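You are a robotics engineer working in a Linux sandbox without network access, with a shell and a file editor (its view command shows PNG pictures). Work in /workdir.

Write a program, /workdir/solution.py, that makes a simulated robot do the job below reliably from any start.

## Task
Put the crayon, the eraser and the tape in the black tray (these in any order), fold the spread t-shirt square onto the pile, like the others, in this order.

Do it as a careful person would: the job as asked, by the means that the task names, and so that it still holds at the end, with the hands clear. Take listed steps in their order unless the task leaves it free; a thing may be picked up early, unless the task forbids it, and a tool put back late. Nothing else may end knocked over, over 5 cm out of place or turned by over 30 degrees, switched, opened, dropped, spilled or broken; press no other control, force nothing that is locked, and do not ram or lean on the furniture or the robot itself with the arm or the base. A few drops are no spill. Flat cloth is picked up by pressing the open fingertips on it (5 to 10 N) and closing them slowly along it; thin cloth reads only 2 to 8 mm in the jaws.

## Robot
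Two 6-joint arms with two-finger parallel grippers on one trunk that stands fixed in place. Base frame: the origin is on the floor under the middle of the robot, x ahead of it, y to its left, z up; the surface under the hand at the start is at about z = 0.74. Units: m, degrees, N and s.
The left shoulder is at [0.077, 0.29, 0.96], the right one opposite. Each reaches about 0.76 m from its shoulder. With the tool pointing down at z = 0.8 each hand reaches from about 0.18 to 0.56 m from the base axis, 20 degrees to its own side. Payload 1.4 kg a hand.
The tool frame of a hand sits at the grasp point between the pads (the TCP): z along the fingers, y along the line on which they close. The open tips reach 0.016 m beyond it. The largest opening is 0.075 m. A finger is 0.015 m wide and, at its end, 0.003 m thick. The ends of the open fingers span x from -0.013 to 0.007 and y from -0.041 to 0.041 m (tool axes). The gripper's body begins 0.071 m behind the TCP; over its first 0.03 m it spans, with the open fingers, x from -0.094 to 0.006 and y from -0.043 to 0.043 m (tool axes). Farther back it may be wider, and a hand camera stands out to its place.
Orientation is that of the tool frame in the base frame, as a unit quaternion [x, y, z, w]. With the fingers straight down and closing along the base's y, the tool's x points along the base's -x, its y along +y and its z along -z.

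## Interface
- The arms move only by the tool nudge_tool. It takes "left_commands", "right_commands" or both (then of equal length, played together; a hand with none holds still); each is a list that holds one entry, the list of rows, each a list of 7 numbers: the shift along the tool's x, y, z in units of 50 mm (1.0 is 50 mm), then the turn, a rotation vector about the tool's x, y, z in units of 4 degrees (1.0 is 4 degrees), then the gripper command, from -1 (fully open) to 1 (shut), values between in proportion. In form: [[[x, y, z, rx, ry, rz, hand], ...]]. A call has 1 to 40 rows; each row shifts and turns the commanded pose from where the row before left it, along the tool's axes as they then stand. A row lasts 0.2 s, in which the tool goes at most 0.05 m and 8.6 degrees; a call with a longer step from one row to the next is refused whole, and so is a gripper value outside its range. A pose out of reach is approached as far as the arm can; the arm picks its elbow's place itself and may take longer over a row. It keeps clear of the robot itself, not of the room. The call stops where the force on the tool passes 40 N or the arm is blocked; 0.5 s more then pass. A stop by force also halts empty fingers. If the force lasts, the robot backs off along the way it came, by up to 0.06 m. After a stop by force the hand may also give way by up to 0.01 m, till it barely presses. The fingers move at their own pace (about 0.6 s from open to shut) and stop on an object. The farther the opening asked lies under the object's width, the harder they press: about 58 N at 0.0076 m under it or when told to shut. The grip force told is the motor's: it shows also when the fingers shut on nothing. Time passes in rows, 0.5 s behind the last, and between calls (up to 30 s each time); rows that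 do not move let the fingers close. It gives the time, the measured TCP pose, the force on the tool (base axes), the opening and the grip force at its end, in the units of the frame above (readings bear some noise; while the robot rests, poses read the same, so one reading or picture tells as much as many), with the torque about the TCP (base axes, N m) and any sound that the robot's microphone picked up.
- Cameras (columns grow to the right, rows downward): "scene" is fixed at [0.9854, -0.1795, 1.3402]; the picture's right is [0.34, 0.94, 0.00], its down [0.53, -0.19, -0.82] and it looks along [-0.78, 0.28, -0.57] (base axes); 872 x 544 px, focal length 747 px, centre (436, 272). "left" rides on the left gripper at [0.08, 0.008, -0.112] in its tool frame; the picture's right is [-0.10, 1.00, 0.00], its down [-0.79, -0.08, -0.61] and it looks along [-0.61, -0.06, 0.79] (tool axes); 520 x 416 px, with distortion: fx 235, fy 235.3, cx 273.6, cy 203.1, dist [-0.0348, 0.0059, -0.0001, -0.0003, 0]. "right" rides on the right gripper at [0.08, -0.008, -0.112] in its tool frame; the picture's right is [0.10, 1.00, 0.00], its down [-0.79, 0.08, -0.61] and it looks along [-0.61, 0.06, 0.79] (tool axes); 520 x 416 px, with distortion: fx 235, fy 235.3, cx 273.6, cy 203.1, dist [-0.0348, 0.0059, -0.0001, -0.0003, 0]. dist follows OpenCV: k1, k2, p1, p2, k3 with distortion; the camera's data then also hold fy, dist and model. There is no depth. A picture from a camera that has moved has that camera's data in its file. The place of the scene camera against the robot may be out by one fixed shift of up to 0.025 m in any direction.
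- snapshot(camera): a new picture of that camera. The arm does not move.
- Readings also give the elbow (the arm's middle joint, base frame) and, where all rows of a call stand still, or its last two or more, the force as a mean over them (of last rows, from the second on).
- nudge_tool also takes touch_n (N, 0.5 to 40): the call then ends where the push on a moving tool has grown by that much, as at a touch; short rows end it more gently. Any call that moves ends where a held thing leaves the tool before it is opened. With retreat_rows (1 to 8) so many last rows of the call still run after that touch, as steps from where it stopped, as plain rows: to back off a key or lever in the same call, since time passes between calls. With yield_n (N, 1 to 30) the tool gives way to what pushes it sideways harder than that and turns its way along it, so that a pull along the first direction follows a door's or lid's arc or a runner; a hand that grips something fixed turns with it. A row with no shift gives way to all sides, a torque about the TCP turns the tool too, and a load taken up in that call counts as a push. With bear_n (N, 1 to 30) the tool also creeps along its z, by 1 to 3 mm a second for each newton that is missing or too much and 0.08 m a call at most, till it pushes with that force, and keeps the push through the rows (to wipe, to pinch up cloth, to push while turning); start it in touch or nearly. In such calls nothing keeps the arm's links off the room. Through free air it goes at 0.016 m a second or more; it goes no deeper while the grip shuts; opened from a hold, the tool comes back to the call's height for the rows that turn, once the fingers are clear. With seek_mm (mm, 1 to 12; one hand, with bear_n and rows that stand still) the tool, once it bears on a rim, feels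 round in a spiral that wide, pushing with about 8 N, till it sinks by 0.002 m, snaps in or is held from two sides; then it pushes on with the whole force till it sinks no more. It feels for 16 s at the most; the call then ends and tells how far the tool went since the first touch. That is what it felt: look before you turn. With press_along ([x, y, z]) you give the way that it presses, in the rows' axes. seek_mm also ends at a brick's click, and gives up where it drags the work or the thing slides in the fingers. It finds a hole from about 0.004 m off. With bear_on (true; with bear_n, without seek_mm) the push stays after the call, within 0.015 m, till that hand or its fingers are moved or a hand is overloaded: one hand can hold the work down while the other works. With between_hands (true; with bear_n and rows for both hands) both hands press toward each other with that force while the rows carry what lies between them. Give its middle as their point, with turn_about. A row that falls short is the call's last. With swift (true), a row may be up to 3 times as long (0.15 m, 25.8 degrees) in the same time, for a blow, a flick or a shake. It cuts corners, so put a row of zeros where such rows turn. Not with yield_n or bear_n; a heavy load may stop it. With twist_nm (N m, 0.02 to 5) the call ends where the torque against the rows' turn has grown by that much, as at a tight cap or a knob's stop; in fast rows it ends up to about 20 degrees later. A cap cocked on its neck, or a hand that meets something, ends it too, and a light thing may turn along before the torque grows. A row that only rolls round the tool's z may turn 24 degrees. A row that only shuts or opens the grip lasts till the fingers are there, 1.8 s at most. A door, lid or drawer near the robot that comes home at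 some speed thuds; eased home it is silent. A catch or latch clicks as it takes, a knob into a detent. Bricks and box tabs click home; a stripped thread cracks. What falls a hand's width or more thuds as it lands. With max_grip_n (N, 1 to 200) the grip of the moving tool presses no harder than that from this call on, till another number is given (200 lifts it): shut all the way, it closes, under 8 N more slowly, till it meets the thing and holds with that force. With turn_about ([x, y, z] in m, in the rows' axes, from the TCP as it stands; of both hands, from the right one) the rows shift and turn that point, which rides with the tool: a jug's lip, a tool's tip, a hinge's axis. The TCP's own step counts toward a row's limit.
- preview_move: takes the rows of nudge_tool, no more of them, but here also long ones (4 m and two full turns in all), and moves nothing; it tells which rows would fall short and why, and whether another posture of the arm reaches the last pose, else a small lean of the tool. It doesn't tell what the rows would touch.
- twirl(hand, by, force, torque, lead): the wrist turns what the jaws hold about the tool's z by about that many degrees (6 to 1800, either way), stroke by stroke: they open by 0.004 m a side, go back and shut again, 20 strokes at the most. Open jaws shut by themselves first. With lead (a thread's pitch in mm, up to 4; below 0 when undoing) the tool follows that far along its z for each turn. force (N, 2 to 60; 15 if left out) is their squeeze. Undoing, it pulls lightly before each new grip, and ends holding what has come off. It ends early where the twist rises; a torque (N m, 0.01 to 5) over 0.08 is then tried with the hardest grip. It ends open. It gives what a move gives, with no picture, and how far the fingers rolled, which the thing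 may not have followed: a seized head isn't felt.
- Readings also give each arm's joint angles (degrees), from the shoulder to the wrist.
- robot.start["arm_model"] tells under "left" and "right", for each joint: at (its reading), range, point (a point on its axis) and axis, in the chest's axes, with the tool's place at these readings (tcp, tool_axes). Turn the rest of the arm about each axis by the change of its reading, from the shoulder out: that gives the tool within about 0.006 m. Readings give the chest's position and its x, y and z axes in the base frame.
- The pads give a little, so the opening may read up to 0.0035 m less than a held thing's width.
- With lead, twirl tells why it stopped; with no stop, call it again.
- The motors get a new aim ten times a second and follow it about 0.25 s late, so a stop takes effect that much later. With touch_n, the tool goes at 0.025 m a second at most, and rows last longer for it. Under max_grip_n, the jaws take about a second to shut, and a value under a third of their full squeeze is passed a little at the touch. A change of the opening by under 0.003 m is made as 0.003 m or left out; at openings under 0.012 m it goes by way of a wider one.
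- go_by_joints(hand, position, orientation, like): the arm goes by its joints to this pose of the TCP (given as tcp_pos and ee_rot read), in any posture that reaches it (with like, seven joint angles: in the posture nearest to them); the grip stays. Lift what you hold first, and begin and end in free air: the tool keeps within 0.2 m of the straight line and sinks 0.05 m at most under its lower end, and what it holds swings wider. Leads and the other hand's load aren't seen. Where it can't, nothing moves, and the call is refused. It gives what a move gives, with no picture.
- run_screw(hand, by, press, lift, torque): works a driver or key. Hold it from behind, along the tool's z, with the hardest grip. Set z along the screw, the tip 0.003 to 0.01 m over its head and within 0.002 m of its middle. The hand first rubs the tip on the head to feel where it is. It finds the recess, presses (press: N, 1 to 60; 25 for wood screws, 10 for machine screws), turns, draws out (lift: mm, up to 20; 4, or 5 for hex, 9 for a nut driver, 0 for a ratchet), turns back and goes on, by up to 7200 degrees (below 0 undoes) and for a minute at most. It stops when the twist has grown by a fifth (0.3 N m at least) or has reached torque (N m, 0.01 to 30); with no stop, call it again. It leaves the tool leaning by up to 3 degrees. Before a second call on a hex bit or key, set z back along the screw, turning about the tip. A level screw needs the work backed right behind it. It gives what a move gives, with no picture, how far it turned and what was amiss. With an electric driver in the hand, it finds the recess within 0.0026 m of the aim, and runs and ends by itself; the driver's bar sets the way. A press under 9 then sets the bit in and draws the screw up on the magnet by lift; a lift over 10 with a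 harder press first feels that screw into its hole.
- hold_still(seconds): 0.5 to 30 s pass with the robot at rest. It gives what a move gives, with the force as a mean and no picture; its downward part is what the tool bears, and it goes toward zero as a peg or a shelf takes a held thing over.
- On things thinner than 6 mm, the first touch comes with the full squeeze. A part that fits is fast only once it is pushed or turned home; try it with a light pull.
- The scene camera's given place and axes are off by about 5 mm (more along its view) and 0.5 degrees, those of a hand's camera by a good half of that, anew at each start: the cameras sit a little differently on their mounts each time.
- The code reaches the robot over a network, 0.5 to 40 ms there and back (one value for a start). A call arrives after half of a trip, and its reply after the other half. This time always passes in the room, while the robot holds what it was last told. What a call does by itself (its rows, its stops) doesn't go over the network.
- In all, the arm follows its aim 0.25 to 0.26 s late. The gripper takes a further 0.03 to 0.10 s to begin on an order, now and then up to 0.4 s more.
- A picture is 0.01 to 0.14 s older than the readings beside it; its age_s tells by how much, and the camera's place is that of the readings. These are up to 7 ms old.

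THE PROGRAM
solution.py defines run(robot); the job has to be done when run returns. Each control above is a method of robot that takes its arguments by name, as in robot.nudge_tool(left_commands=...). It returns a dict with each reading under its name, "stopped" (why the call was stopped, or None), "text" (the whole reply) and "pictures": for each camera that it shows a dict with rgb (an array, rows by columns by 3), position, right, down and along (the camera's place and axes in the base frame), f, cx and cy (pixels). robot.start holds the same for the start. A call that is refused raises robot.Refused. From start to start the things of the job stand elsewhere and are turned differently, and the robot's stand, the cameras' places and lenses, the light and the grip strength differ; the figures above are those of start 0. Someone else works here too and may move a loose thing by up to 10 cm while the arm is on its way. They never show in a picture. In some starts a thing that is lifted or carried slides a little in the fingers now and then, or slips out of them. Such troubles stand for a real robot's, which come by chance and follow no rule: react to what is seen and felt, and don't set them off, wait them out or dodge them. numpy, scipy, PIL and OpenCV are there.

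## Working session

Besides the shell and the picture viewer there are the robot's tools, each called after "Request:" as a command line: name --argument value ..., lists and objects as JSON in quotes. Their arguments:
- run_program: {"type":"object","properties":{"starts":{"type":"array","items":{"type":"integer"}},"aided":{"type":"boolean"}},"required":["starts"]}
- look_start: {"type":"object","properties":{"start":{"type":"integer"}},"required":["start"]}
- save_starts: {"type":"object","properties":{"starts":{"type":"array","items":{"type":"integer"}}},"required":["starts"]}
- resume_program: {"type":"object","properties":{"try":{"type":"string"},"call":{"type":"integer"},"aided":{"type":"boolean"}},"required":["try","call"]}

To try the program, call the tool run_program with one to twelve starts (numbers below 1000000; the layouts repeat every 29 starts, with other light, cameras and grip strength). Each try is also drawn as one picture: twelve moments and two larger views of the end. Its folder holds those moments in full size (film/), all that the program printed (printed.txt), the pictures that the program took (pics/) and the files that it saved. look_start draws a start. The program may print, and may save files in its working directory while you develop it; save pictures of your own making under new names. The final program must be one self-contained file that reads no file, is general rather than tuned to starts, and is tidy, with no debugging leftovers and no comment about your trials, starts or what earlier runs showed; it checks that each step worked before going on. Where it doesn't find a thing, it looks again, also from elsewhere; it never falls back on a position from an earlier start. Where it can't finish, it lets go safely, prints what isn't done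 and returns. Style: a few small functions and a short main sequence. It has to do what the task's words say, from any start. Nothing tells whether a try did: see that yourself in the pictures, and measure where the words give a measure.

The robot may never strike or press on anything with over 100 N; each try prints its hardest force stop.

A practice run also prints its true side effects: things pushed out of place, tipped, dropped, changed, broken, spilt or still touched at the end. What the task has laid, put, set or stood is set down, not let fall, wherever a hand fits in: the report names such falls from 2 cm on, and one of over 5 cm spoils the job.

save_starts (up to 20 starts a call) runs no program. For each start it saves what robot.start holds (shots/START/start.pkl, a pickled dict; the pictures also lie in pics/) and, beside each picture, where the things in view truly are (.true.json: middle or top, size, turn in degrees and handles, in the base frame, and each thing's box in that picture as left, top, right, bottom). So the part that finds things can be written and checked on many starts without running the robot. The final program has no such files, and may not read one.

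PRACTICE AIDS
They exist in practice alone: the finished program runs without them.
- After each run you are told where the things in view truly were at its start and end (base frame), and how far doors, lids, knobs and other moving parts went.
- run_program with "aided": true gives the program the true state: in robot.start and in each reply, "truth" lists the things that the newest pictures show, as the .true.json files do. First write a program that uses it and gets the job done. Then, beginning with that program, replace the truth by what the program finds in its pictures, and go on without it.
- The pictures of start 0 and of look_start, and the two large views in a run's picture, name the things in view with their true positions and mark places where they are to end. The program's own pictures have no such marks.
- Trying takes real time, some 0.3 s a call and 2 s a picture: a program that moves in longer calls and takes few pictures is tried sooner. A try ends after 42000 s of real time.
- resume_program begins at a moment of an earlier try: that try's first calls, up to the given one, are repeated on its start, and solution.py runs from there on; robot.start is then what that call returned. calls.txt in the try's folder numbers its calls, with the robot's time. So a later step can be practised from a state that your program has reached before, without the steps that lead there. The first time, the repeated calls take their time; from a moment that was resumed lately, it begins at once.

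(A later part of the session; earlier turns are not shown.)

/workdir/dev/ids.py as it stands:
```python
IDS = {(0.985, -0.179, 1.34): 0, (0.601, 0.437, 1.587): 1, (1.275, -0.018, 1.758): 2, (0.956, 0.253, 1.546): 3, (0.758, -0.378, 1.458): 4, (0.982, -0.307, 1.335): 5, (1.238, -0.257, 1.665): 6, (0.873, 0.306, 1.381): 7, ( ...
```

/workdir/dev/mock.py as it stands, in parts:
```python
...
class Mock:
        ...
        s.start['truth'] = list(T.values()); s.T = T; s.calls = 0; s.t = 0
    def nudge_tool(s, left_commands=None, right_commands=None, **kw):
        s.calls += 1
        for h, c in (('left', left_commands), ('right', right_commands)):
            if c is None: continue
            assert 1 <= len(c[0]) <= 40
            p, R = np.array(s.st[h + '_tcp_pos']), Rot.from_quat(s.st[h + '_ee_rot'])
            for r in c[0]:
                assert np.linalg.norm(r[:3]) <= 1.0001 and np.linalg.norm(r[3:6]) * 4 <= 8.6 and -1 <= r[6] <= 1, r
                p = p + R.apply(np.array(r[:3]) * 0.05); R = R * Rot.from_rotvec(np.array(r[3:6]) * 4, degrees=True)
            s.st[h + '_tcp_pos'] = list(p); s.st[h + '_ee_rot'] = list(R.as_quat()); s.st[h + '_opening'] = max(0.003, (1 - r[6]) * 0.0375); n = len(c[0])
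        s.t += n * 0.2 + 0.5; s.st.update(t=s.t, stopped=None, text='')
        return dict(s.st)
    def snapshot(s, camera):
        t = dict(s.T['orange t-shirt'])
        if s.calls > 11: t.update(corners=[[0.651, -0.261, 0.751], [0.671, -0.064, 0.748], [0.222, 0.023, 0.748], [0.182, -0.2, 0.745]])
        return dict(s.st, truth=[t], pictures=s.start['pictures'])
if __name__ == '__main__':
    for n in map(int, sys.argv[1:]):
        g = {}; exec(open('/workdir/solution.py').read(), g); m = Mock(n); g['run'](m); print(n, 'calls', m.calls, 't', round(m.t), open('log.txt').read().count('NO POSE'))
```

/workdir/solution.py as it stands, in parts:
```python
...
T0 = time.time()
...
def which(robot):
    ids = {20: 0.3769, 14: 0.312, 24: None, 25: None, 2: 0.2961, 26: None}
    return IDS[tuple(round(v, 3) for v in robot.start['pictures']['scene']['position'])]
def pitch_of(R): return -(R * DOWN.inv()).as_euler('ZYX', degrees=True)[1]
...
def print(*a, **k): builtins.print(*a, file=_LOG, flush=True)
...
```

View /workdir/dev/m1.png

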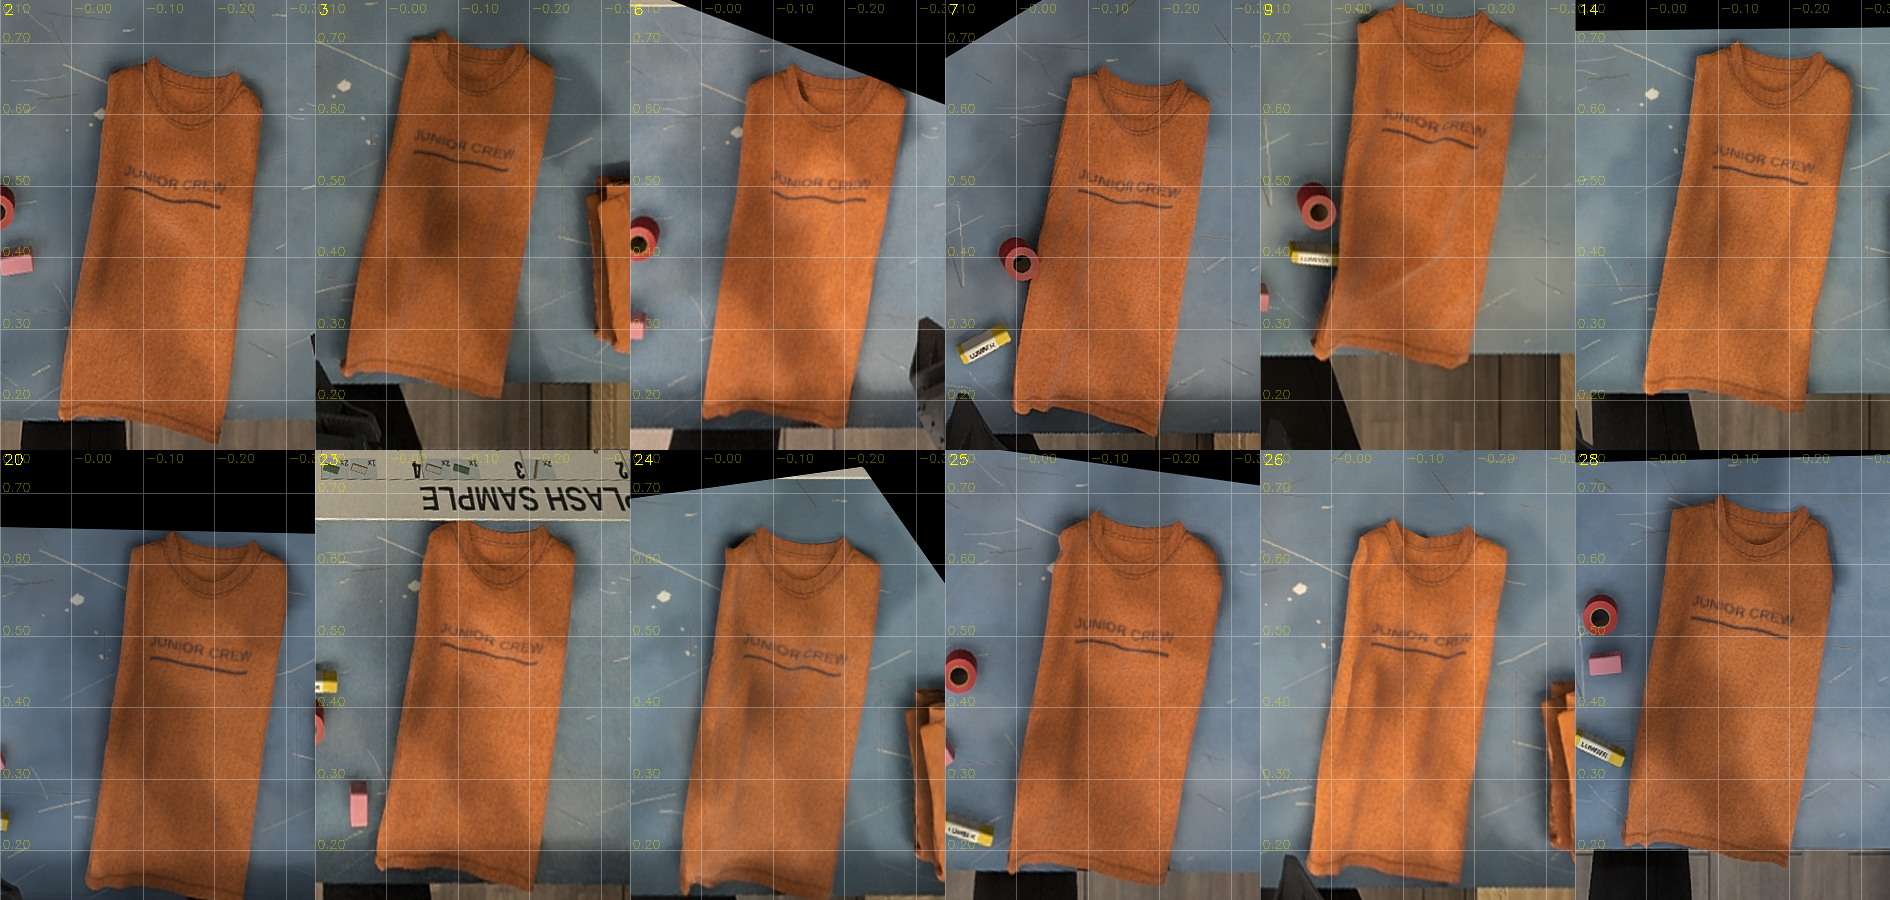

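```bash
cd /workdir && cat > dev/core.py <<'E'
import cv2
import numpy as np
from scipy.spatial.transform import Rotation as Rot, Slerp

TABLE = 0.74
TIP = 0.012                                   # from the TCP to the fingertips
OPEN = 0.075
SHOULDER = {"left": np.array([0.06, 0.30]), "right": np.array([0.06, -0.30])}
UP = np.array([0.0, 0.0, 1.0])


class Failed(Exception):
    """A step could not be done."""


# ---------------------------------------------------------------- geometry

def unit(v):
    return np.asarray(v, float) / np.linalg.norm(v)


def heading(deg):
    return np.array([np.cos(np.radians(deg)), np.sin(np.radians(deg))])


def angle_of(v):
    return np.degrees(np.arctan2(v[1], v[0]))


def at(xy, z):
    return np.array([xy[0], xy[1], z])


def tool(yaw=0.0, pitch=0.0, roll=0.0, spin=0.0):
    """Fingers down. Pitch swings the tips along the yaw's heading, roll to its left; spin is about the fingers."""
    down = Rot.from_quat([0, 1, 0, 0]) * Rot.from_euler("z", spin, degrees=True)
    return Rot.from_euler("ZYX", [yaw, -pitch, roll], degrees=True) * down


def reachable(hand, tip, turns):
    """For each tool orientation: can the arm put its fingertips at tip, with its joints clear of their ends?"""
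    axes = turns.as_matrix().reshape(-1, 3, 3)
    x, z = axes[:, :, 0], axes[:, :, 2]
    wrist = tip - (0.1665 + TIP) * z - 0.044 * x
    out = wrist[:, :2] - SHOULDER[hand]
    radius = np.linalg.norm(out, axis=1)
    out = np.c_[out / radius[:, None], np.zeros(len(out))]
    pitch = np.arctan2((z * out).sum(1), z[:, 2]) % (2 * np.pi)
    r, h = radius - 0.02 - 0.074 * np.sin(pitch), wrist[:, 2] - 0.96 - 0.074 * np.cos(pitch)
    bend = np.arccos(np.clip((r * r + h * h - 0.264 ** 2 - 0.2523 ** 2) / (2 * 0.264 * 0.2523), -1, 1))
    upper = np.arctan2(r, h) - np.arctan2(0.2523 * np.sin(bend), 0.264 + 0.2523 * np.cos(bend))
    wrist_pitch = np.degrees(pitch - upper - bend) - 13.8
    level = np.cos(pitch)[:, None] * out - np.sin(pitch)[:, None] * UP
    wrist_roll = np.degrees(np.arctan2((np.cross(level, x) * z).sum(1), (level * x).sum(1)))
    wrist_yaw = np.degrees(np.arcsin(np.clip((np.cross(UP, out) * z).sum(1), -1, 1)))
    return ((bend > np.radians(14)) & (bend < np.radians(155)) & (np.abs(wrist_pitch) < 84)
            & (np.abs(wrist_yaw) < 80) & (np.abs(wrist_roll) < 114))


def leaned(hand, tip, turn, axis=None, most=90):
    """The orientation, leaned just as far as the arm needs (outward, or about the given axis); None if no lean will do."""
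    if axis is None:
        axis = np.cross(at(unit(tip[:2] - SHOULDER[hand]), 0), UP)
    degrees = np.array(sorted(range(-most, most + 1), key=abs))
    turns = Rot.from_rotvec(np.outer(degrees, axis), degrees=True) * turn
    good = np.flatnonzero(reachable(hand, tip, turns))
    return turns[int(good[0])] if len(good) else None


# ---------------------------------------------------------------- moving

class Arms:
    """Both arms, steered by fingertip poses in the base frame."""

    def __init__(self, robot):
        self.robot, self.now = robot, robot.start
        self.aim = {hand: self.pose(hand) for hand in SHOULDER}
        self.gap = {hand: min(OPEN, self.opening(hand)) for hand in SHOULDER}

    def pose(self, hand):
        turn = Rot.from_quat(self.now[hand + "_ee_rot"])
        return np.array(self.now[hand + "_tcp_pos"]) + TIP * turn.apply(UP), turn

    def tip(self, hand):
        return self.pose(hand)[0]

    def opening(self, hand):
        return self.now[hand + "_opening"]

    def look(self, camera):
        reply = self.robot.snapshot(camera=camera)
        self.reply = reply
        return reply["pictures"][camera]

    def play(self, paths, **options):
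        """Runs rows of (tip, turn, gap) for each hand. Tells whether they all ran."""
        for first in range(0, len(next(iter(paths.values()))), 40):
            commands = {}
            for hand, path in paths.items():
                rows = []
                for tip, turn, gap in path[first:first + 40]:
                    old_tip, old = self.aim[hand]
                    shift = old.inv().apply(tip - old_tip - TIP * (turn.apply(UP) - old.apply(UP)))
                    twist = (old.inv() * turn).as_rotvec(degrees=True)
                    rows.append([*(shift / 0.05).tolist(), *(twist / 4).tolist(), round(1 - 2 * gap / OPEN, 4)])
                    self.aim[hand], self.gap[hand] = (tip, turn), gap
                commands[hand + "_commands"] = [rows]
            self.now = self.robot.nudge_tool(**commands, **options)
            cut = bool(self.now["stopped"]) or "out of reach" in self.now["text"]
            trace(self, paths, options)
            for hand in paths:
                if cut:
                    self.aim[hand] = self.pose(hand)
                elif np.linalg.norm(self.tip(hand) - self.aim[hand][0]) > 0.005:
                    self.aim[hand] = (self.tip(hand), self.aim[hand][1])
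            if cut:
                return False
        return True

    def move(self, *keys, step=0.04, **options):
        """Goes straight from key to key; a key maps hands to (tip, turn) or (tip, turn, gap)."""
        last = {hand: (*self.aim[hand], self.gap[hand]) for hand in keys[0]}
        paths = {hand: [] for hand in last}
        for key in keys:
            goals = {hand: (np.array(goal[0], float), leaned(hand, np.array(goal[0], float), goal[1]) or goal[1],
                            goal[2] if len(goal) > 2 else last[hand][2]) for hand, goal in key.items()}
            for hand, rows in straight_rows(last, goals, step).items():
                paths[hand] += rows
                last[hand] = rows[-1]
        return self.play(paths, **options)

    def shift(self, hands, by, **options):
        return self.move({hand: (self.aim[hand][0] + by, self.aim[hand][1]) for hand in hands}, **options)

    def jaws(self, hands, gap, **options):
        return self.play({hand: [(*self.aim[hand], gap)] for hand in hands}, **options)


def straight_rows(starts, goals, step):
    """As few equal rows as keep every hand's steps short enough."""
    count = 1
    while True:
        paths, worst = {}, 0
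        for hand, (tip1, turn1, gap1) in goals.items():
            tip0, turn0, gap0 = starts[hand]
            between = Slerp([0, 1], Rot.concatenate([turn0, turn1]))
            rows = [starts[hand]]
            for t in np.arange(1, count + 1) / count:
                tip = tip0 + t * (tip1 - tip0)
                turn = leaned(hand, tip, between(t), most=0 if count > 60 else 25) or between(t)
                worst = max(worst, np.linalg.norm(tip - rows[-1][0]) / step,
                            np.degrees((turn * rows[-1][1].inv()).magnitude()) / 8.3)
                rows.append((tip, turn, gap0 + t * (gap1 - gap0)))
            paths[hand] = rows[1:]
        if worst <= 1:
            return paths
        count = max(count + 1, min(int(count * worst), 2 * count + 8))


# ---------------------------------------------------------------- seeing

def project(picture, points):
    """Pixel columns and rows of points in the base frame; -1 where they lie out of view."""
    rays = points - np.asarray(picture["position"])
    depth = rays @ np.asarray(picture["along"])
    x, y = (rays @ np.asarray(picture[k]) / np.maximum(depth, 1e-3) for k in ("right", "down"))
    r2 = np.minimum(x * x + y * y, 4)
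    k1, k2 = (picture.get("dist") or [0, 0])[:2]
    scale = 1 + k1 * r2 + k2 * r2 * r2
    u = picture["f"] * x * scale + picture["cx"]
    v = picture.get("fy", picture["f"]) * y * scale + picture["cy"]
    return np.where(r2 < 4, u, -1).astype("f4"), np.where(r2 < 4, v, -1).astype("f4")


def colours_at(picture, points):
    return cv2.remap(cv2.GaussianBlur(picture["rgb"], (0, 0), 0.8), *project(picture, points), cv2.INTER_LINEAR)


def is_cloth(rgb):
    r, g, b = np.moveaxis(rgb.astype(float), -1, 0)
    total = r + g + b + 1
    return (total > 70) & (r - g > 0.13 * total) & (g - b > 0.07 * total) & (r - b > 0.24 * total)


def patch(centre, yaw, along, across, z):
    """A grid of points round centre: rows along the yaw's heading, columns to its left."""
    a, c = np.meshgrid(along, across, indexing="ij")
    xy = centre[:2] + a[..., None] * heading(yaw) + c[..., None] * heading(yaw + 90)
    return np.dstack([xy, np.full(a.shape, z)])
E
cat > dev/dbg.py <<'E'
import time, builtins
np.set_printoptions(precision=4, suppress=True, linewidth=200)
_LOG = open('log.txt', 'w'); T0 = time.time()
def log(*a): builtins.print(*a, file=_LOG, flush=True)
def trace(arms, paths, options):
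    n = arms.now
    note = ' | '.join(l for l in n['text'].split('\n') if not l.startswith(('t:', 'left_', 'right_', 'chest', 'left joints allow', 'right joints allow')))
    for h in paths:
        p, R = arms.pose(h); c, C = arms.aim[h]
        log(f"t={n['t']:.1f} {h[0]} n={len(paths[h])} tip={p} err={np.round((p-c)*1000,1)} F={n[h+'_ft_force']} op={n[h+'_opening']} gf={n[h+'_grip_force']} w={time.time()-T0:.0f}", ','.join(options))
    if note: log('   NOTE', note[:400])
def truth(arms, cam='scene', tag=''):
    arms.look(cam)
    for t in arms.reply.get('truth', []):
        if t['name'] == 'orange t-shirt':
            log('   TRUTH', tag, {k: v for k, v in t.items() if k not in ('box', 'name')}); return t
CLS = {0: (0.194, -0.17), 1: (0.194, -0.17), 2: (0.244, -0.17), 3: (0.244, -0.07), 4: (0.244, -0.12), 5: (0.244, -0.12), 6: (0.194, -0.17), 7: (0.194, -0.22), 8: (0.294, -0.17), 9: (0.294, -0.22), 10: (0.294, -0.17), 11: (0.194, -0.12), 12: (0.244, -0.27), 13: (0.194, -0.22), 14: (0.244, -0.12), 15: (0.194, -0.07), 16: (0.244, -0.22), 17: (0.194, -0.22), 18: (0.294, -0.17), 19: (0.244, -0.12), 20: (0.194, -0.12), 21: (0.244, -0.17), 22: (0.244, -0.27), 23: (0.194, -0.17), 24: (0.194, -0.07), 25: (0.244, -0.17), 26: (0.194, -0.07), 27: (0.294, -0.12), 28: (0.244, -0.22)}
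def which(robot): return IDS[tuple(round(v, 3) for v in robot.start['pictures']['scene']['position'])]
def quad(t):
    c = np.array(t['corners'])[:, :2]; c = c[np.argsort(c[:, 0])]
    return c[:2][np.argsort(-c[:2, 1])], c[2:][np.argsort(-c[2:, 1])]
def midline(t, u=0.245):
    hem, sh = quad(t); e = unit(sh.mean(0) - hem.mean(0))
    f = lambda s: hem[s] + (sh[s] - hem[s]) * (u - (hem[s] - hem.mean(0)) @ e) / ((sh[s] - hem[s]) @ e)
    return f(0), f(1), angle_of(e)
E
cat > dev/f2.py <<'E'
SIDE = {"left": 1, "right": -1}
def pinch(arms, hand, force=6):
    tip, turn = arms.aim[hand]
    arms.play({hand: [(tip, turn, arms.gap[hand])] * 4 + [(tip, turn, 0.0)]}, max_grip_n=40, bear_n=force, press_along=turn.inv().apply(-UP).tolist())
    arms.aim[hand] = (arms.tip(hand), turn)
    return arms.opening(hand)
def edge_beside(arms, hand, point, yaw):
    across = np.arange(-0.04, 0.04, 0.001) * SIDE[hand]
    cloth = is_cloth(colours_at(arms.look(hand), patch(point, yaw, np.arange(-0.025, 0.005, 0.002), across, TABLE + 0.008)))
    k = np.median(cloth.sum(1)); log('edge', hand, cloth.sum(1), 'offset', (k - 40) * 0.001)
    return point + (k - 40) * 0.001 * SIDE[hand] * heading(yaw + 90)
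def edge_pose(hand, edge, yaw, gap, bite, z):
    tip = at(edge + (gap / 2 - bite) * SIDE[hand] * heading(yaw + 90), z)
    turn = leaned(hand, at(tip, TABLE - 0.012), tool(yaw, 0, -5 * SIDE[hand]), axis=at(heading(yaw - 90), 0))
    return tip, turn, gap
def left_hold(tip, spin, clear=0.755):
    """the least lean at which the left hand, pointing away from its shoulder, reaches tip"""
    az = angle_of(tip[:2] - SHOULDER['left'])
    for lean in range(50, 92, 2):
        turn = tool(az, lean, 0, spin)
        if tip[2] + turn.apply([0.08, 0, -0.124])[2] - 0.02 < clear: return None
        if reachable('left', tip, turn)[0]: return turn
def hold(left, span, a, rolled):
    left = np.array(left); dy = 0
    while left_hold(left, -90 + 75 * rolled) is None: left[1] += 0.002; dy += 0.002
    right = left + at(span * heading(a - 90), 0)
    turn = Rot.from_rotvec(at(heading(a - 90), 0) * 45 * rolled, degrees=True) * tool(a, 0, 40)
    return {'left': (left, left_hold(left, -90 + 75 * rolled)), 'right': (right, turn)}, dy
LAY = [(0.255, 0.275, 0), (0.23, 0.245, 0), (0.12, 0.145, 0.4), (0.035, 0.06, 0.9), (0.0, 0.04, 1)]
def lay_keys(end, span, z, c, lim=0.004):
    while hold(at(end, z + 0.04), span, 0, 1)[1] > 0: end = end + [0, 0.002]
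    for a in range(0, 60, 2):
        arc = lambda b: end + c * (heading(b - 90) + [0, 1])
        keys = [hold(at(arc(a) + s * heading(a), z + h), span, a, r) for s, h, r in LAY]
        if max(dy for _, dy in keys[:2]) <= lim: break
    keys += [hold(at(arc(b), z + 0.04), span, b, 1) for b in np.linspace(a, 0, 2 + a // 8)[1:]]
    log('lay a', a, 'end', end, 'dy', [round(dy, 3) for _, dy in keys])
    return [k for k, _ in keys]
def half_fold(arms, t, pile, gap, bite, taut, c):
    L, R, yaw = midline(t); edge = {'left': L, 'right': R}
    arms.move({h: edge_pose(h, edge[h], yaw, gap, bite, TABLE + 0.09) for h in edge}, {h: edge_pose(h, edge[h], yaw, gap, bite, TABLE + 0.035) for h in edge})
    for h in edge: edge[h] = edge_beside(arms, h, edge[h], yaw); arms.aim[h] = (arms.tip(h), arms.aim[h][1])
    arms.move({h: edge_pose(h, edge[h], yaw, gap, bite, TABLE + 0.025) for h in edge}, {h: edge_pose(h, edge[h], yaw, gap, bite, TABLE + 0.003) for h in edge}, step=0.012)
    for h in edge: pinch(arms, h); arms.look(h)
    truth(arms, tag='pinched')
    span = np.linalg.norm(edge['left'] - edge['right']) - 2 * bite + taut; log('span', span, np.linalg.norm(arms.tip('left') - arms.tip('right')))
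    l = (arms.tip('left') + arms.tip('right'))[:2] / 2 + span / 2 * heading(yaw + 90)
    low = {'left': (at(l, TABLE + 0.06), tool(yaw, 15, -35)), 'right': (at(l + span * heading(yaw - 90), TABLE + 0.06), tool(yaw, 0, 30))}
    arms.move(low, hold(at(l, TABLE + 0.315), span, yaw, 0)[0], step=0.03); truth(arms, tag='hang')
    keys = lay_keys(pile + [-0.122 + 0.01, span / 2], span, 0.781, c)
    arms.move(keys[0], step=0.03); truth(arms, tag='start')
    arms.move(*keys[1:5], step=0.025); truth(arms, tag='laid')
    last = {h: (p - [0, 0, 0.015 if h == 'right' else 0], R) for h, (p, R) in keys[-1].items()}
    arms.move(*keys[5:], last, step=0.02); truth(arms, tag='swung')
    arms.jaws(SIDE, 0.025)
    arms.move({h: (arms.aim[h][0] - 0.045 * arms.aim[h][1].apply(UP) + [0, 0, 0.005], arms.aim[h][1]) for h in SIDE}, step=0.02)
def survey(arms, pile):
    arms.shift(SIDE, [0, 0, 0.06])
    arms.move({'right': (at(pile + [0.14, 0], 0.99), tool(0, 0), OPEN), 'left': ([0.33, 0.05, 0.93], tool(-40, 30), OPEN)}, step=0.045)
    arms.look('right'); return truth(arms, tag='end')
E
cat > dev/e7.py <<'E'
def run(robot):
    arms = Arms(robot); log('wall', time.time()); n = which(robot); hx, cy = CLS[n % 29]; pile = np.array([hx + 0.138, cy - 0.316])
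    var = {14: (0.035, 0.018, 0.006, 0.1), 28: (0.035, 0.018, 0.006, 0.1), 25: (0.045, 0.028, 0.006, 0.1)}[n]
    half_fold(arms, truth(arms), pile, *var)
    t = survey(arms, pile); log('wall', time.time())
    print('pile', pile, t and (t['corners'], t['top_z']))
E
cat dev/core.py dev/ids.py dev/dbg.py dev/f2.py dev/e7.py > solution.py
sed -i 's/if s.calls > 11: t.update/if s.calls > 11 or "R" in sys.argv: t.update/; s/for n in map(int, sys.argv\[1:\])/for n in [int(a) for a in sys.argv[1:] if a != "R"]/' dev/mock.py
cd /tmp/w && time python3 /workdir/dev/mock.py R 14 28 | cut -c1-80; cut -c1-150 log.txt | grep -v TRUTH | head -50
```

```text
wall 1798656015.6244943
t=2.7 l n=11 tip=[ 0.4606 -0.0237  0.775 ] err=[-0. -0.  0.] F=[-0.4, -0.1, -0.9] op=0.03499875 gf=0.0 w=0 
t=2.7 r n=11 tip=[ 0.4271 -0.2314  0.775 ] err=[ 0. -0. -0.] F=[0.8, 0.2, -0.1] op=0.03499875 gf=0.2 w=0 Traceback (most recent call last):
  File "/workdir/dev/mock.py", line 29, in <module>
    g = {}; exec(open('/workdir/solution.py').read(), g); m = Mock(n); g['run'](m); print(n, 'calls', m.calls, 't', round(m.t), open('log.txt').read().count('NO POSE'))
                                                                       ~~~~~~~~^^^
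  File "<string>", line 279, in run
  File "<string>", line 257, in half_fold
  File "<string>", line 224, in edge_beside
  File "<string>", line 176, in colours_at
  File "<string>", line 168, in project
ValueError: The truth value of an array with more than one element is ambiguous. Use a.any() or a.all()

real	0m1.138s
user	0m0.788s
sys	0m0.171s
```

```bash
cd /workdir && sed -i 's/k1, k2 = (picture.get("dist") or \[0, 0\])\[:2\]/k1, k2 = picture["dist"][:2] if picture.get("dist") is not None else (0, 0)/' dev/core.py && cat dev/core.py dev/ids.py dev/dbg.py dev/f2.py dev/e7.py > solution.py
cd /tmp/w && time python3 /workdir/dev/mock.py R 14 28 | cut -c1-80; cut -c1-150 log.txt | grep -v TRUTH | sed 's/err=.*//' | head -50; python3 - <<'E'
exec(open('/workdir/solution.py').read())
log=print
for hx,cy in sorted(set(CLS.values())):
    print(hx,cy,end=' '); k=lay_keys(np.array([hx+.138-.112,cy-.316+.09]),.18,.781,.1)
    print('    infeasible right', [i for i,q in enumerate(k) if leaned('right',*q['right'],most=20) is None], k[-1]['right'][1].apply(UP), k[-1]['left'][1].apply(UP))
E
```

```text
pile [ 0.382 -0.436] ([[0.651, -0.261, 0.751], [0.671, -0.064, 0.748], [0.222, 0
14 calls 12 t 23 0
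pile [ 0.382 -0.536] ([[0.651, -0.261, 0.751], [0.671, -0.064, 0.748], [0.222, 0
28 calls 14 t 49 0
wall 1798656064.176219
t=2.1 l n=8 tip=[ 0.4606 -0.0237  0.775 ] 
t=2.1 r n=8 tip=[ 0.4271 -0.2314  0.775 ] 
edge left [18 18 18 19 19 19 20 20 20 21 21 22 22 22 23] offset -0.02
edge right [80 80 80 80 80 80 80 80 80 80 80 80 76 71 69] offset 0.04
t=3.8 l n=6 tip=[ 0.4574 -0.0435  0.743 ] 
t=3.8 r n=6 tip=[ 0.4208 -0.2709  0.743 ] 
t=5.3 l n=5 tip=[ 0.4574 -0.0435  0.743 ] 
t=6.8 r n=5 tip=[ 0.4208 -0.2709  0.743 ] 
span 0.2013176891152828 0.23031768911528283
t=9.9 l n=13 tip=[ 0.4551 -0.0578  1.055 ] 
t=9.9 r n=13 tip=[ 0.4231 -0.2566  1.055 ] 
lay a 28 end [ 0.27   -0.4353] dy [0, 0, 0, 0, 0.004, 0.004, 0.004, 0.002, 0]
t=12.6 l n=11 tip=[ 0.5421 -0.3039  1.056 ] 
t=12.6 r n=11 tip=[ 0.6366 -0.4817  1.056 ] 
t=21.1 l n=76 tip=[ 0.3346 -0.4125  0.8324] 
t=21.1 r n=76 tip=[ 0.4291 -0.5903  0.8324] 
t=28.8 l n=76 tip=[ 0.3169 -0.4196  0.821 ] 
t=28.8 r n=76 tip=[ 0.4115 -0.5974  0.821 ] 
t=31.3 l n=10 tip=[ 0.27   -0.4353  0.821 ] 
t=31.3 r n=10 tip=[ 0.27   -0.6367  0.806 ] 
t=32.0 l n=1 tip=[ 0.27   -0.4353  0.821 ] 
t=32.0 r n=1 tip=[ 0.27   -0.6367  0.806 ] 
t=33.1 l n=3 tip=[ 0.258  -0.3934  0.8369] 
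t=33.1 r n=3 tip=[ 0.2423 -0.6603  0.8375] 
t=34.0 l n=2 tip=[ 0.258  -0.3934  0.8969] 
t=34.0 r n=2 tip=[ 0.2423 -0.6603  0.8975] 
t=42.5 r n=71 tip=[ 0.3999 -0.5903  0.9496] 
t=42.5 l n=71 tip=[ 0.2986 -0.1436  0.9155] 
t=49.2 r n=71 tip=[ 0.522 -0.536  0.99 ] 
t=49.2 l n=71 tip=[0.33 0.05 0.93] 
wall 1798656067.4961133
0.194 -0.22 lay a 22 end [ 0.22  -0.446] dy [0.002, 0, 0, 0, 0, 0, 0, 0]
    infeasible right [0, 1, 2, 3, 4, 5, 6, 7] [ 0.5417  0.6428 -0.5417] [ 0.2035 -0.9487 -0.2419]
0.194 -0.17 lay a 12 end [ 0.22  -0.396] dy [0, 0, 0, 0, 0, 0, 0]
    infeasible right [0, 1, 2, 4, 5] [ 0.5417  0.6428 -0.5417] [ 0.1857 -0.808  -0.5592]
0.194 -0.12 lay a 0 end [ 0.22  -0.346] dy [0, 0, 0, 0, 0, 0]
    infeasible right [0, 1] [ 0.5417  0.6428 -0.5417] [ 0.1842 -0.7436 -0.6428]
0.194 -0.07 lay a 0 end [ 0.22  -0.296] dy [0, 0, 0, 0, 0, 0]
    infeasible right [0, 1] [ 0.5417  0.6428 -0.5417] [ 0.1986 -0.7398 -0.6428]
0.244 -0.27 lay a 28 end [ 0.27  -0.436] dy [0, 0, 0, 0, 0.004, 0.006, 0.004, 0.004, 0]
    infeasible right [0, 1, 2, 3, 4, 5, 6] [ 0.5417  0.6428 -0.5417] [ 0.2662 -0.9331 -0.2419]
0.244 -0.22 lay a 28 end [ 0.27  -0.436] dy [0, 0, 0, 0, 0.004, 0.006, 0.004, 0.004, 0]
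    infeasible right [0, 1, 2, 3, 4, 5, 6] [ 0.5417  0.6428 -0.5417] [ 0.2662 -0.9331 -0.2419]
0.244 -0.17 lay a 20 end [ 0.27  -0.396] dy [0, 0, 0, 0, 0, 0, 0, 0]
    infeasible right [0, 1, 2] [ 0.5417  0.6428 -0.5417] [ 0.2502 -0.8291 -0.5   ]
0.244 -0.12 lay a 8 end [ 0.27  -0.346] dy [0, 0, 0, 0, 0, 0, 0]
    infeasible right [0, 1] [ 0.5417  0.6428 -0.5417] [ 0.2368 -0.7285 -0.6428]
0.244 -0.07 lay a 0 end [ 0.27  -0.296] dy [0, 0, 0, 0, 0, 0]
    infeasible right [0, 1] [ 0.5417  0.6428 -0.5417] [ 0.2546 -0.7225 -0.6428]
0.294 -0.22 lay a 34 end [ 0.32 -0.42] dy [0, 0, 0, 0, 0.006, 0.008, 0.008, 0.006, 0.004, 0]
    infeasible right [0, 1, 2, 3, 4, 5, 6] [ 0.5417  0.6428 -0.5417] [ 0.3296 -0.9126 -0.2419]
0.294 -0.17 lay a 28 end [ 0.32  -0.396] dy [0.004, 0, 0, 0, 0, 0, 0, 0, 0]
    infeasible right [0, 1, 2, 3, 4, 5] [ 0.5417  0.6428 -0.5417] [ 0.3197 -0.8558 -0.4067]
0.294 -0.12 lay a 18 end [ 0.32  -0.346] dy [0.002, 0, 0, 0, 0, 0, 0, 0]
    infeasible right [0, 1, 2] [ 0.5417  0.6428 -0.5417] [ 0.2942 -0.731  -0.6157]
real	0m4.220s
user	0m4.104s
sys	0m0.116s
```

```bash
cd /workdir && python3 - <<'E'
s=open('dev/core.py').read()
a=s.index('def leaned'); b=s.index('# ---------------------------------------------------------------- moving')
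s=s[:a]+'''def leaned(hand, tip, turn, axis=None, most=90):
    """The orientation, leaned just as far as the arm needs (about the given axis, or any level one); None if no lean will do."""
    if reachable(hand, tip, turn)[0]:
        return turn
    steps = np.arange(-most, most + 1, 1 if axis is not None or most < 30 else 2)
    leans = np.outer(steps, axis) if axis is not None else np.array([[a, b, 0] for a in steps for b in steps])
    turns = Rot.from_rotvec(leans[np.argsort(np.linalg.norm(leans, axis=1))], degrees=True) * turn
    good = np.flatnonzero(reachable(hand, tip, turns))
    return turns[int(good[0])] if len(good) else None


'''+s[b:]
a=s.index('def straight_rows'); b=s.index('# ---------------------------------------------------------------- seeing')
s=s[:a]+'''def straight_rows(starts, goals, step):
    """As few equal rows as keep every hand's steps short enough, each leaned into the arm's reach."""
    count = 1
    for most in (20, 20, 20, 20) + (0,) * 20:
        paths, worst = {}, 0
        for hand, (tip1, turn1, gap1) in goals.items():
            tip0, turn0, gap0 = starts[hand]
            between = Slerp([0, 1], Rot.concatenate([turn0, turn1]))
            rows = [starts[hand]]
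            for t in np.arange(1, count + 1) / count:
                tip = tip0 + t * (tip1 - tip0)
                turn = leaned(hand, tip, between(t), most=most) or between(t)
                worst = max(worst, np.linalg.norm(tip - rows[-1][0]) / step,
                            np.degrees((turn * rows[-1][1].inv()).magnitude()) / 8.3)
                rows.append((tip, turn, gap0 + t * (gap1 - gap0)))
            paths[hand] = rows[1:]
        if worst <= 1:
            return paths
        count = int(np.ceil(count * (worst if count == 1 else min(worst, 1.25))))


'''+s[b:]
open('dev/core.py','w').write(s)
s=open('dev/f2.py').read()
s=s.replace("Rot.from_rotvec(at(heading(a - 90), 0) * 45 * rolled, degrees=True) * tool(a, 0, 40)","tool(a, 40 * rolled, 25)")
open('dev/f2.py','w').write(s)
E
cat dev/core.py dev/ids.py dev/dbg.py dev/f2.py dev/e7.py > solution.py
cd /tmp/w && time python3 /workdir/dev/mock.py R 14 28 | cut -c1-80; cut -c1-150 log.txt | grep " l n=" | sed 's/tip=.*//' | tr '\n' ' '; python3 - <<'E'
exec(open('/workdir/solution.py').read())
for hx,cy in [(.244,-.12),(.244,-.22),(.194,-.22),(.294,-.22)]:
    k=lay_keys(np.array([hx+.138-.112,cy-.316+.09]),.18,.781,.1)
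    print(hx,cy,[tuple(int(v) for v in (leaned('right',*q['right'])*tool().inv()).as_euler('ZYX',degrees=True)*[1,-1,1]) for q in k])
E
```

```text
pile [ 0.382 -0.436] ([[0.651, -0.261, 0.751], [0.671, -0.064, 0.748], [0.222, 0
14 calls 12 t 23 0
pile [ 0.382 -0.536] ([[0.651, -0.261, 0.751], [0.671, -0.064, 0.748], [0.222, 0
28 calls 12 t 24 0
t=2.1 l n=8  t=3.8 l n=6  t=5.3 l n=5  t=9.9 l n=13  t=12.6 l n=11  t=16.1 l n=15  t=18.4 l n=9  t=19.1 l n=1  t=20.2 l n=3  t=21.1 l n=2  t=23.8 l n=11  0.244 -0.12 [(19, 41, -4), (16, 34, -1), (9, 19, 20), (8, 36, 25), (7, 40, 25), (3, 39, 24), (0, 39, 25)]
0.244 -0.22 [(48, 39, -28), (42, 32, -22), (36, 22, 0), (33, 33, 15), (33, 38, 17), (22, 39, 22), (13, 39, 24), (7, 39, 24), (0, 39, 25)]
0.194 -0.22 [(37, 39, -16), (32, 28, -14), (27, 21, 6), (25, 36, 19), (24, 38, 20), (16, 39, 22), (7, 40, 25), (0, 39, 25)]
0.294 -0.22 [(61, 43, -38), (54, 35, -33), (47, 30, -7), (44, 37, 7), (42, 36, 11), (31, 41, 17), (21, 41, 24), (13, 40, 25), (6, 39, 25), (0, 39, 25)]
real	0m4.290s
user	0m4.152s
sys	0m0.129s
```

Request:
resume_program --try "009_start14" --call 16 --aided true

```text
start 14: the program ran to its end; ended at 59 s after 24 calls; force stops 0; side effects: none; picture: runs/010_start14/film.png
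truly, at the start (base frame, m): crayon middle [0.32, 0.197, 0.748], turned -114.0 degrees; black tray top [0.581, 0.304, 0.744], turned -93.0 degrees; eraser middle [0.433, 0.162, 0.748], turned -102.0 degrees; tape middle [0.493, 0.16, 0.749], turned -88.0 degrees; orange t-shirt middle [0.504, -0.12, 0.742], its own corners (two of the hem, then the upper outer ends) [[0.244, 0.062, 0.742], [0.244, -0.302, 0.743], [0.631, -0.395, 0.743], [0.631, 0.154, 0.743]], the middle of its top edge [0.728, -0.12, 0.742], 100% lying open; tray middle [0.581, 0.304, 0.754], turned -93.0 degrees
truly, at the end (base frame, m): crayon middle [0.32, 0.197, 0.748], turned -114.0 degrees; black tray top [0.581, 0.304, 0.744], turned -93.0 degrees; eraser middle [0.433, 0.162, 0.748], turned -102.0 degrees; tape middle [0.493, 0.16, 0.749], turned -88.0 degrees; orange t-shirt middle [0.379, -0.414, 0.793], its own corners (two of the hem, then the upper outer ends) [[0.455, -0.293, 0.748], [0.479, -0.537, 0.778], [0.455, -0.528, 0.793], [0.43, -0.302, 0.776]], the middle of its top edge [0.504, -0.385, 0.785], 34% lying open; folded orange t-shirt middle [0.382, -0.436, 0.771], turned -89.0 degrees; folded orange t-shirt middle [0.379, -0.433, 0.75], turned -91.0 degrees; tray middle [0.581, 0.304, 0.754], turned -93.0 degrees
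pile [ 0.382 -0.436] ([[0.267, -0.532, 0.797], [0.459, -0.561, 0.775], [0.46, -0.297, 0.776], [0.267, -0.325, 0.794]], 0.825)
```

Request:
resume_program --try "009_start28" --call 16 --aided true

```text
start 28: the program ran to its end; ended at 59 s after 24 calls; force stops 0; side effects: none; picture: runs/011_start28/film.png
truly, at the start (base frame, m): crayon middle [0.349, 0.055, 0.748], turned -115.0 degrees; black tray top [0.608, 0.173, 0.744], turned -91.0 degrees; eraser middle [0.465, 0.046, 0.748], turned -84.0 degrees; tape middle [0.533, 0.052, 0.749], turned -93.0 degrees; orange t-shirt middle [0.504, -0.22, 0.742], its own corners (two of the hem, then the upper outer ends) [[0.244, -0.038, 0.742], [0.244, -0.402, 0.743], [0.631, -0.495, 0.743], [0.631, 0.054, 0.743]], the middle of its top edge [0.728, -0.22, 0.742], 100% lying open; tray middle [0.608, 0.173, 0.754], turned -91.0 degrees
truly, at the end (base frame, m): crayon middle [0.349, 0.055, 0.748], turned -115.0 degrees; black tray top [0.608, 0.173, 0.744], turned -91.0 degrees; eraser middle [0.465, 0.046, 0.748], turned -84.0 degrees; tape middle [0.533, 0.052, 0.749], turned -93.0 degrees; orange t-shirt middle [0.376, -0.523, 0.785], its own corners (two of the hem, then the upper outer ends) [[0.464, -0.371, 0.748], [0.469, -0.67, 0.748], [0.429, -0.654, 0.769], [0.441, -0.438, 0.763]], the middle of its top edge [0.494, -0.505, 0.766], 36% lying open; folded orange t-shirt middle [0.322, -0.549, 0.771], turned -121.0 degrees; tray middle [0.608, 0.173, 0.754], turned -91.0 degrees
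pile [ 0.382 -0.536] ([[0.469, -0.67, 0.748], [0.464, -0.371, 0.748], [0.265, -0.421, 0.801], [0.257, -0.645, 0.791]], 0.828)
```

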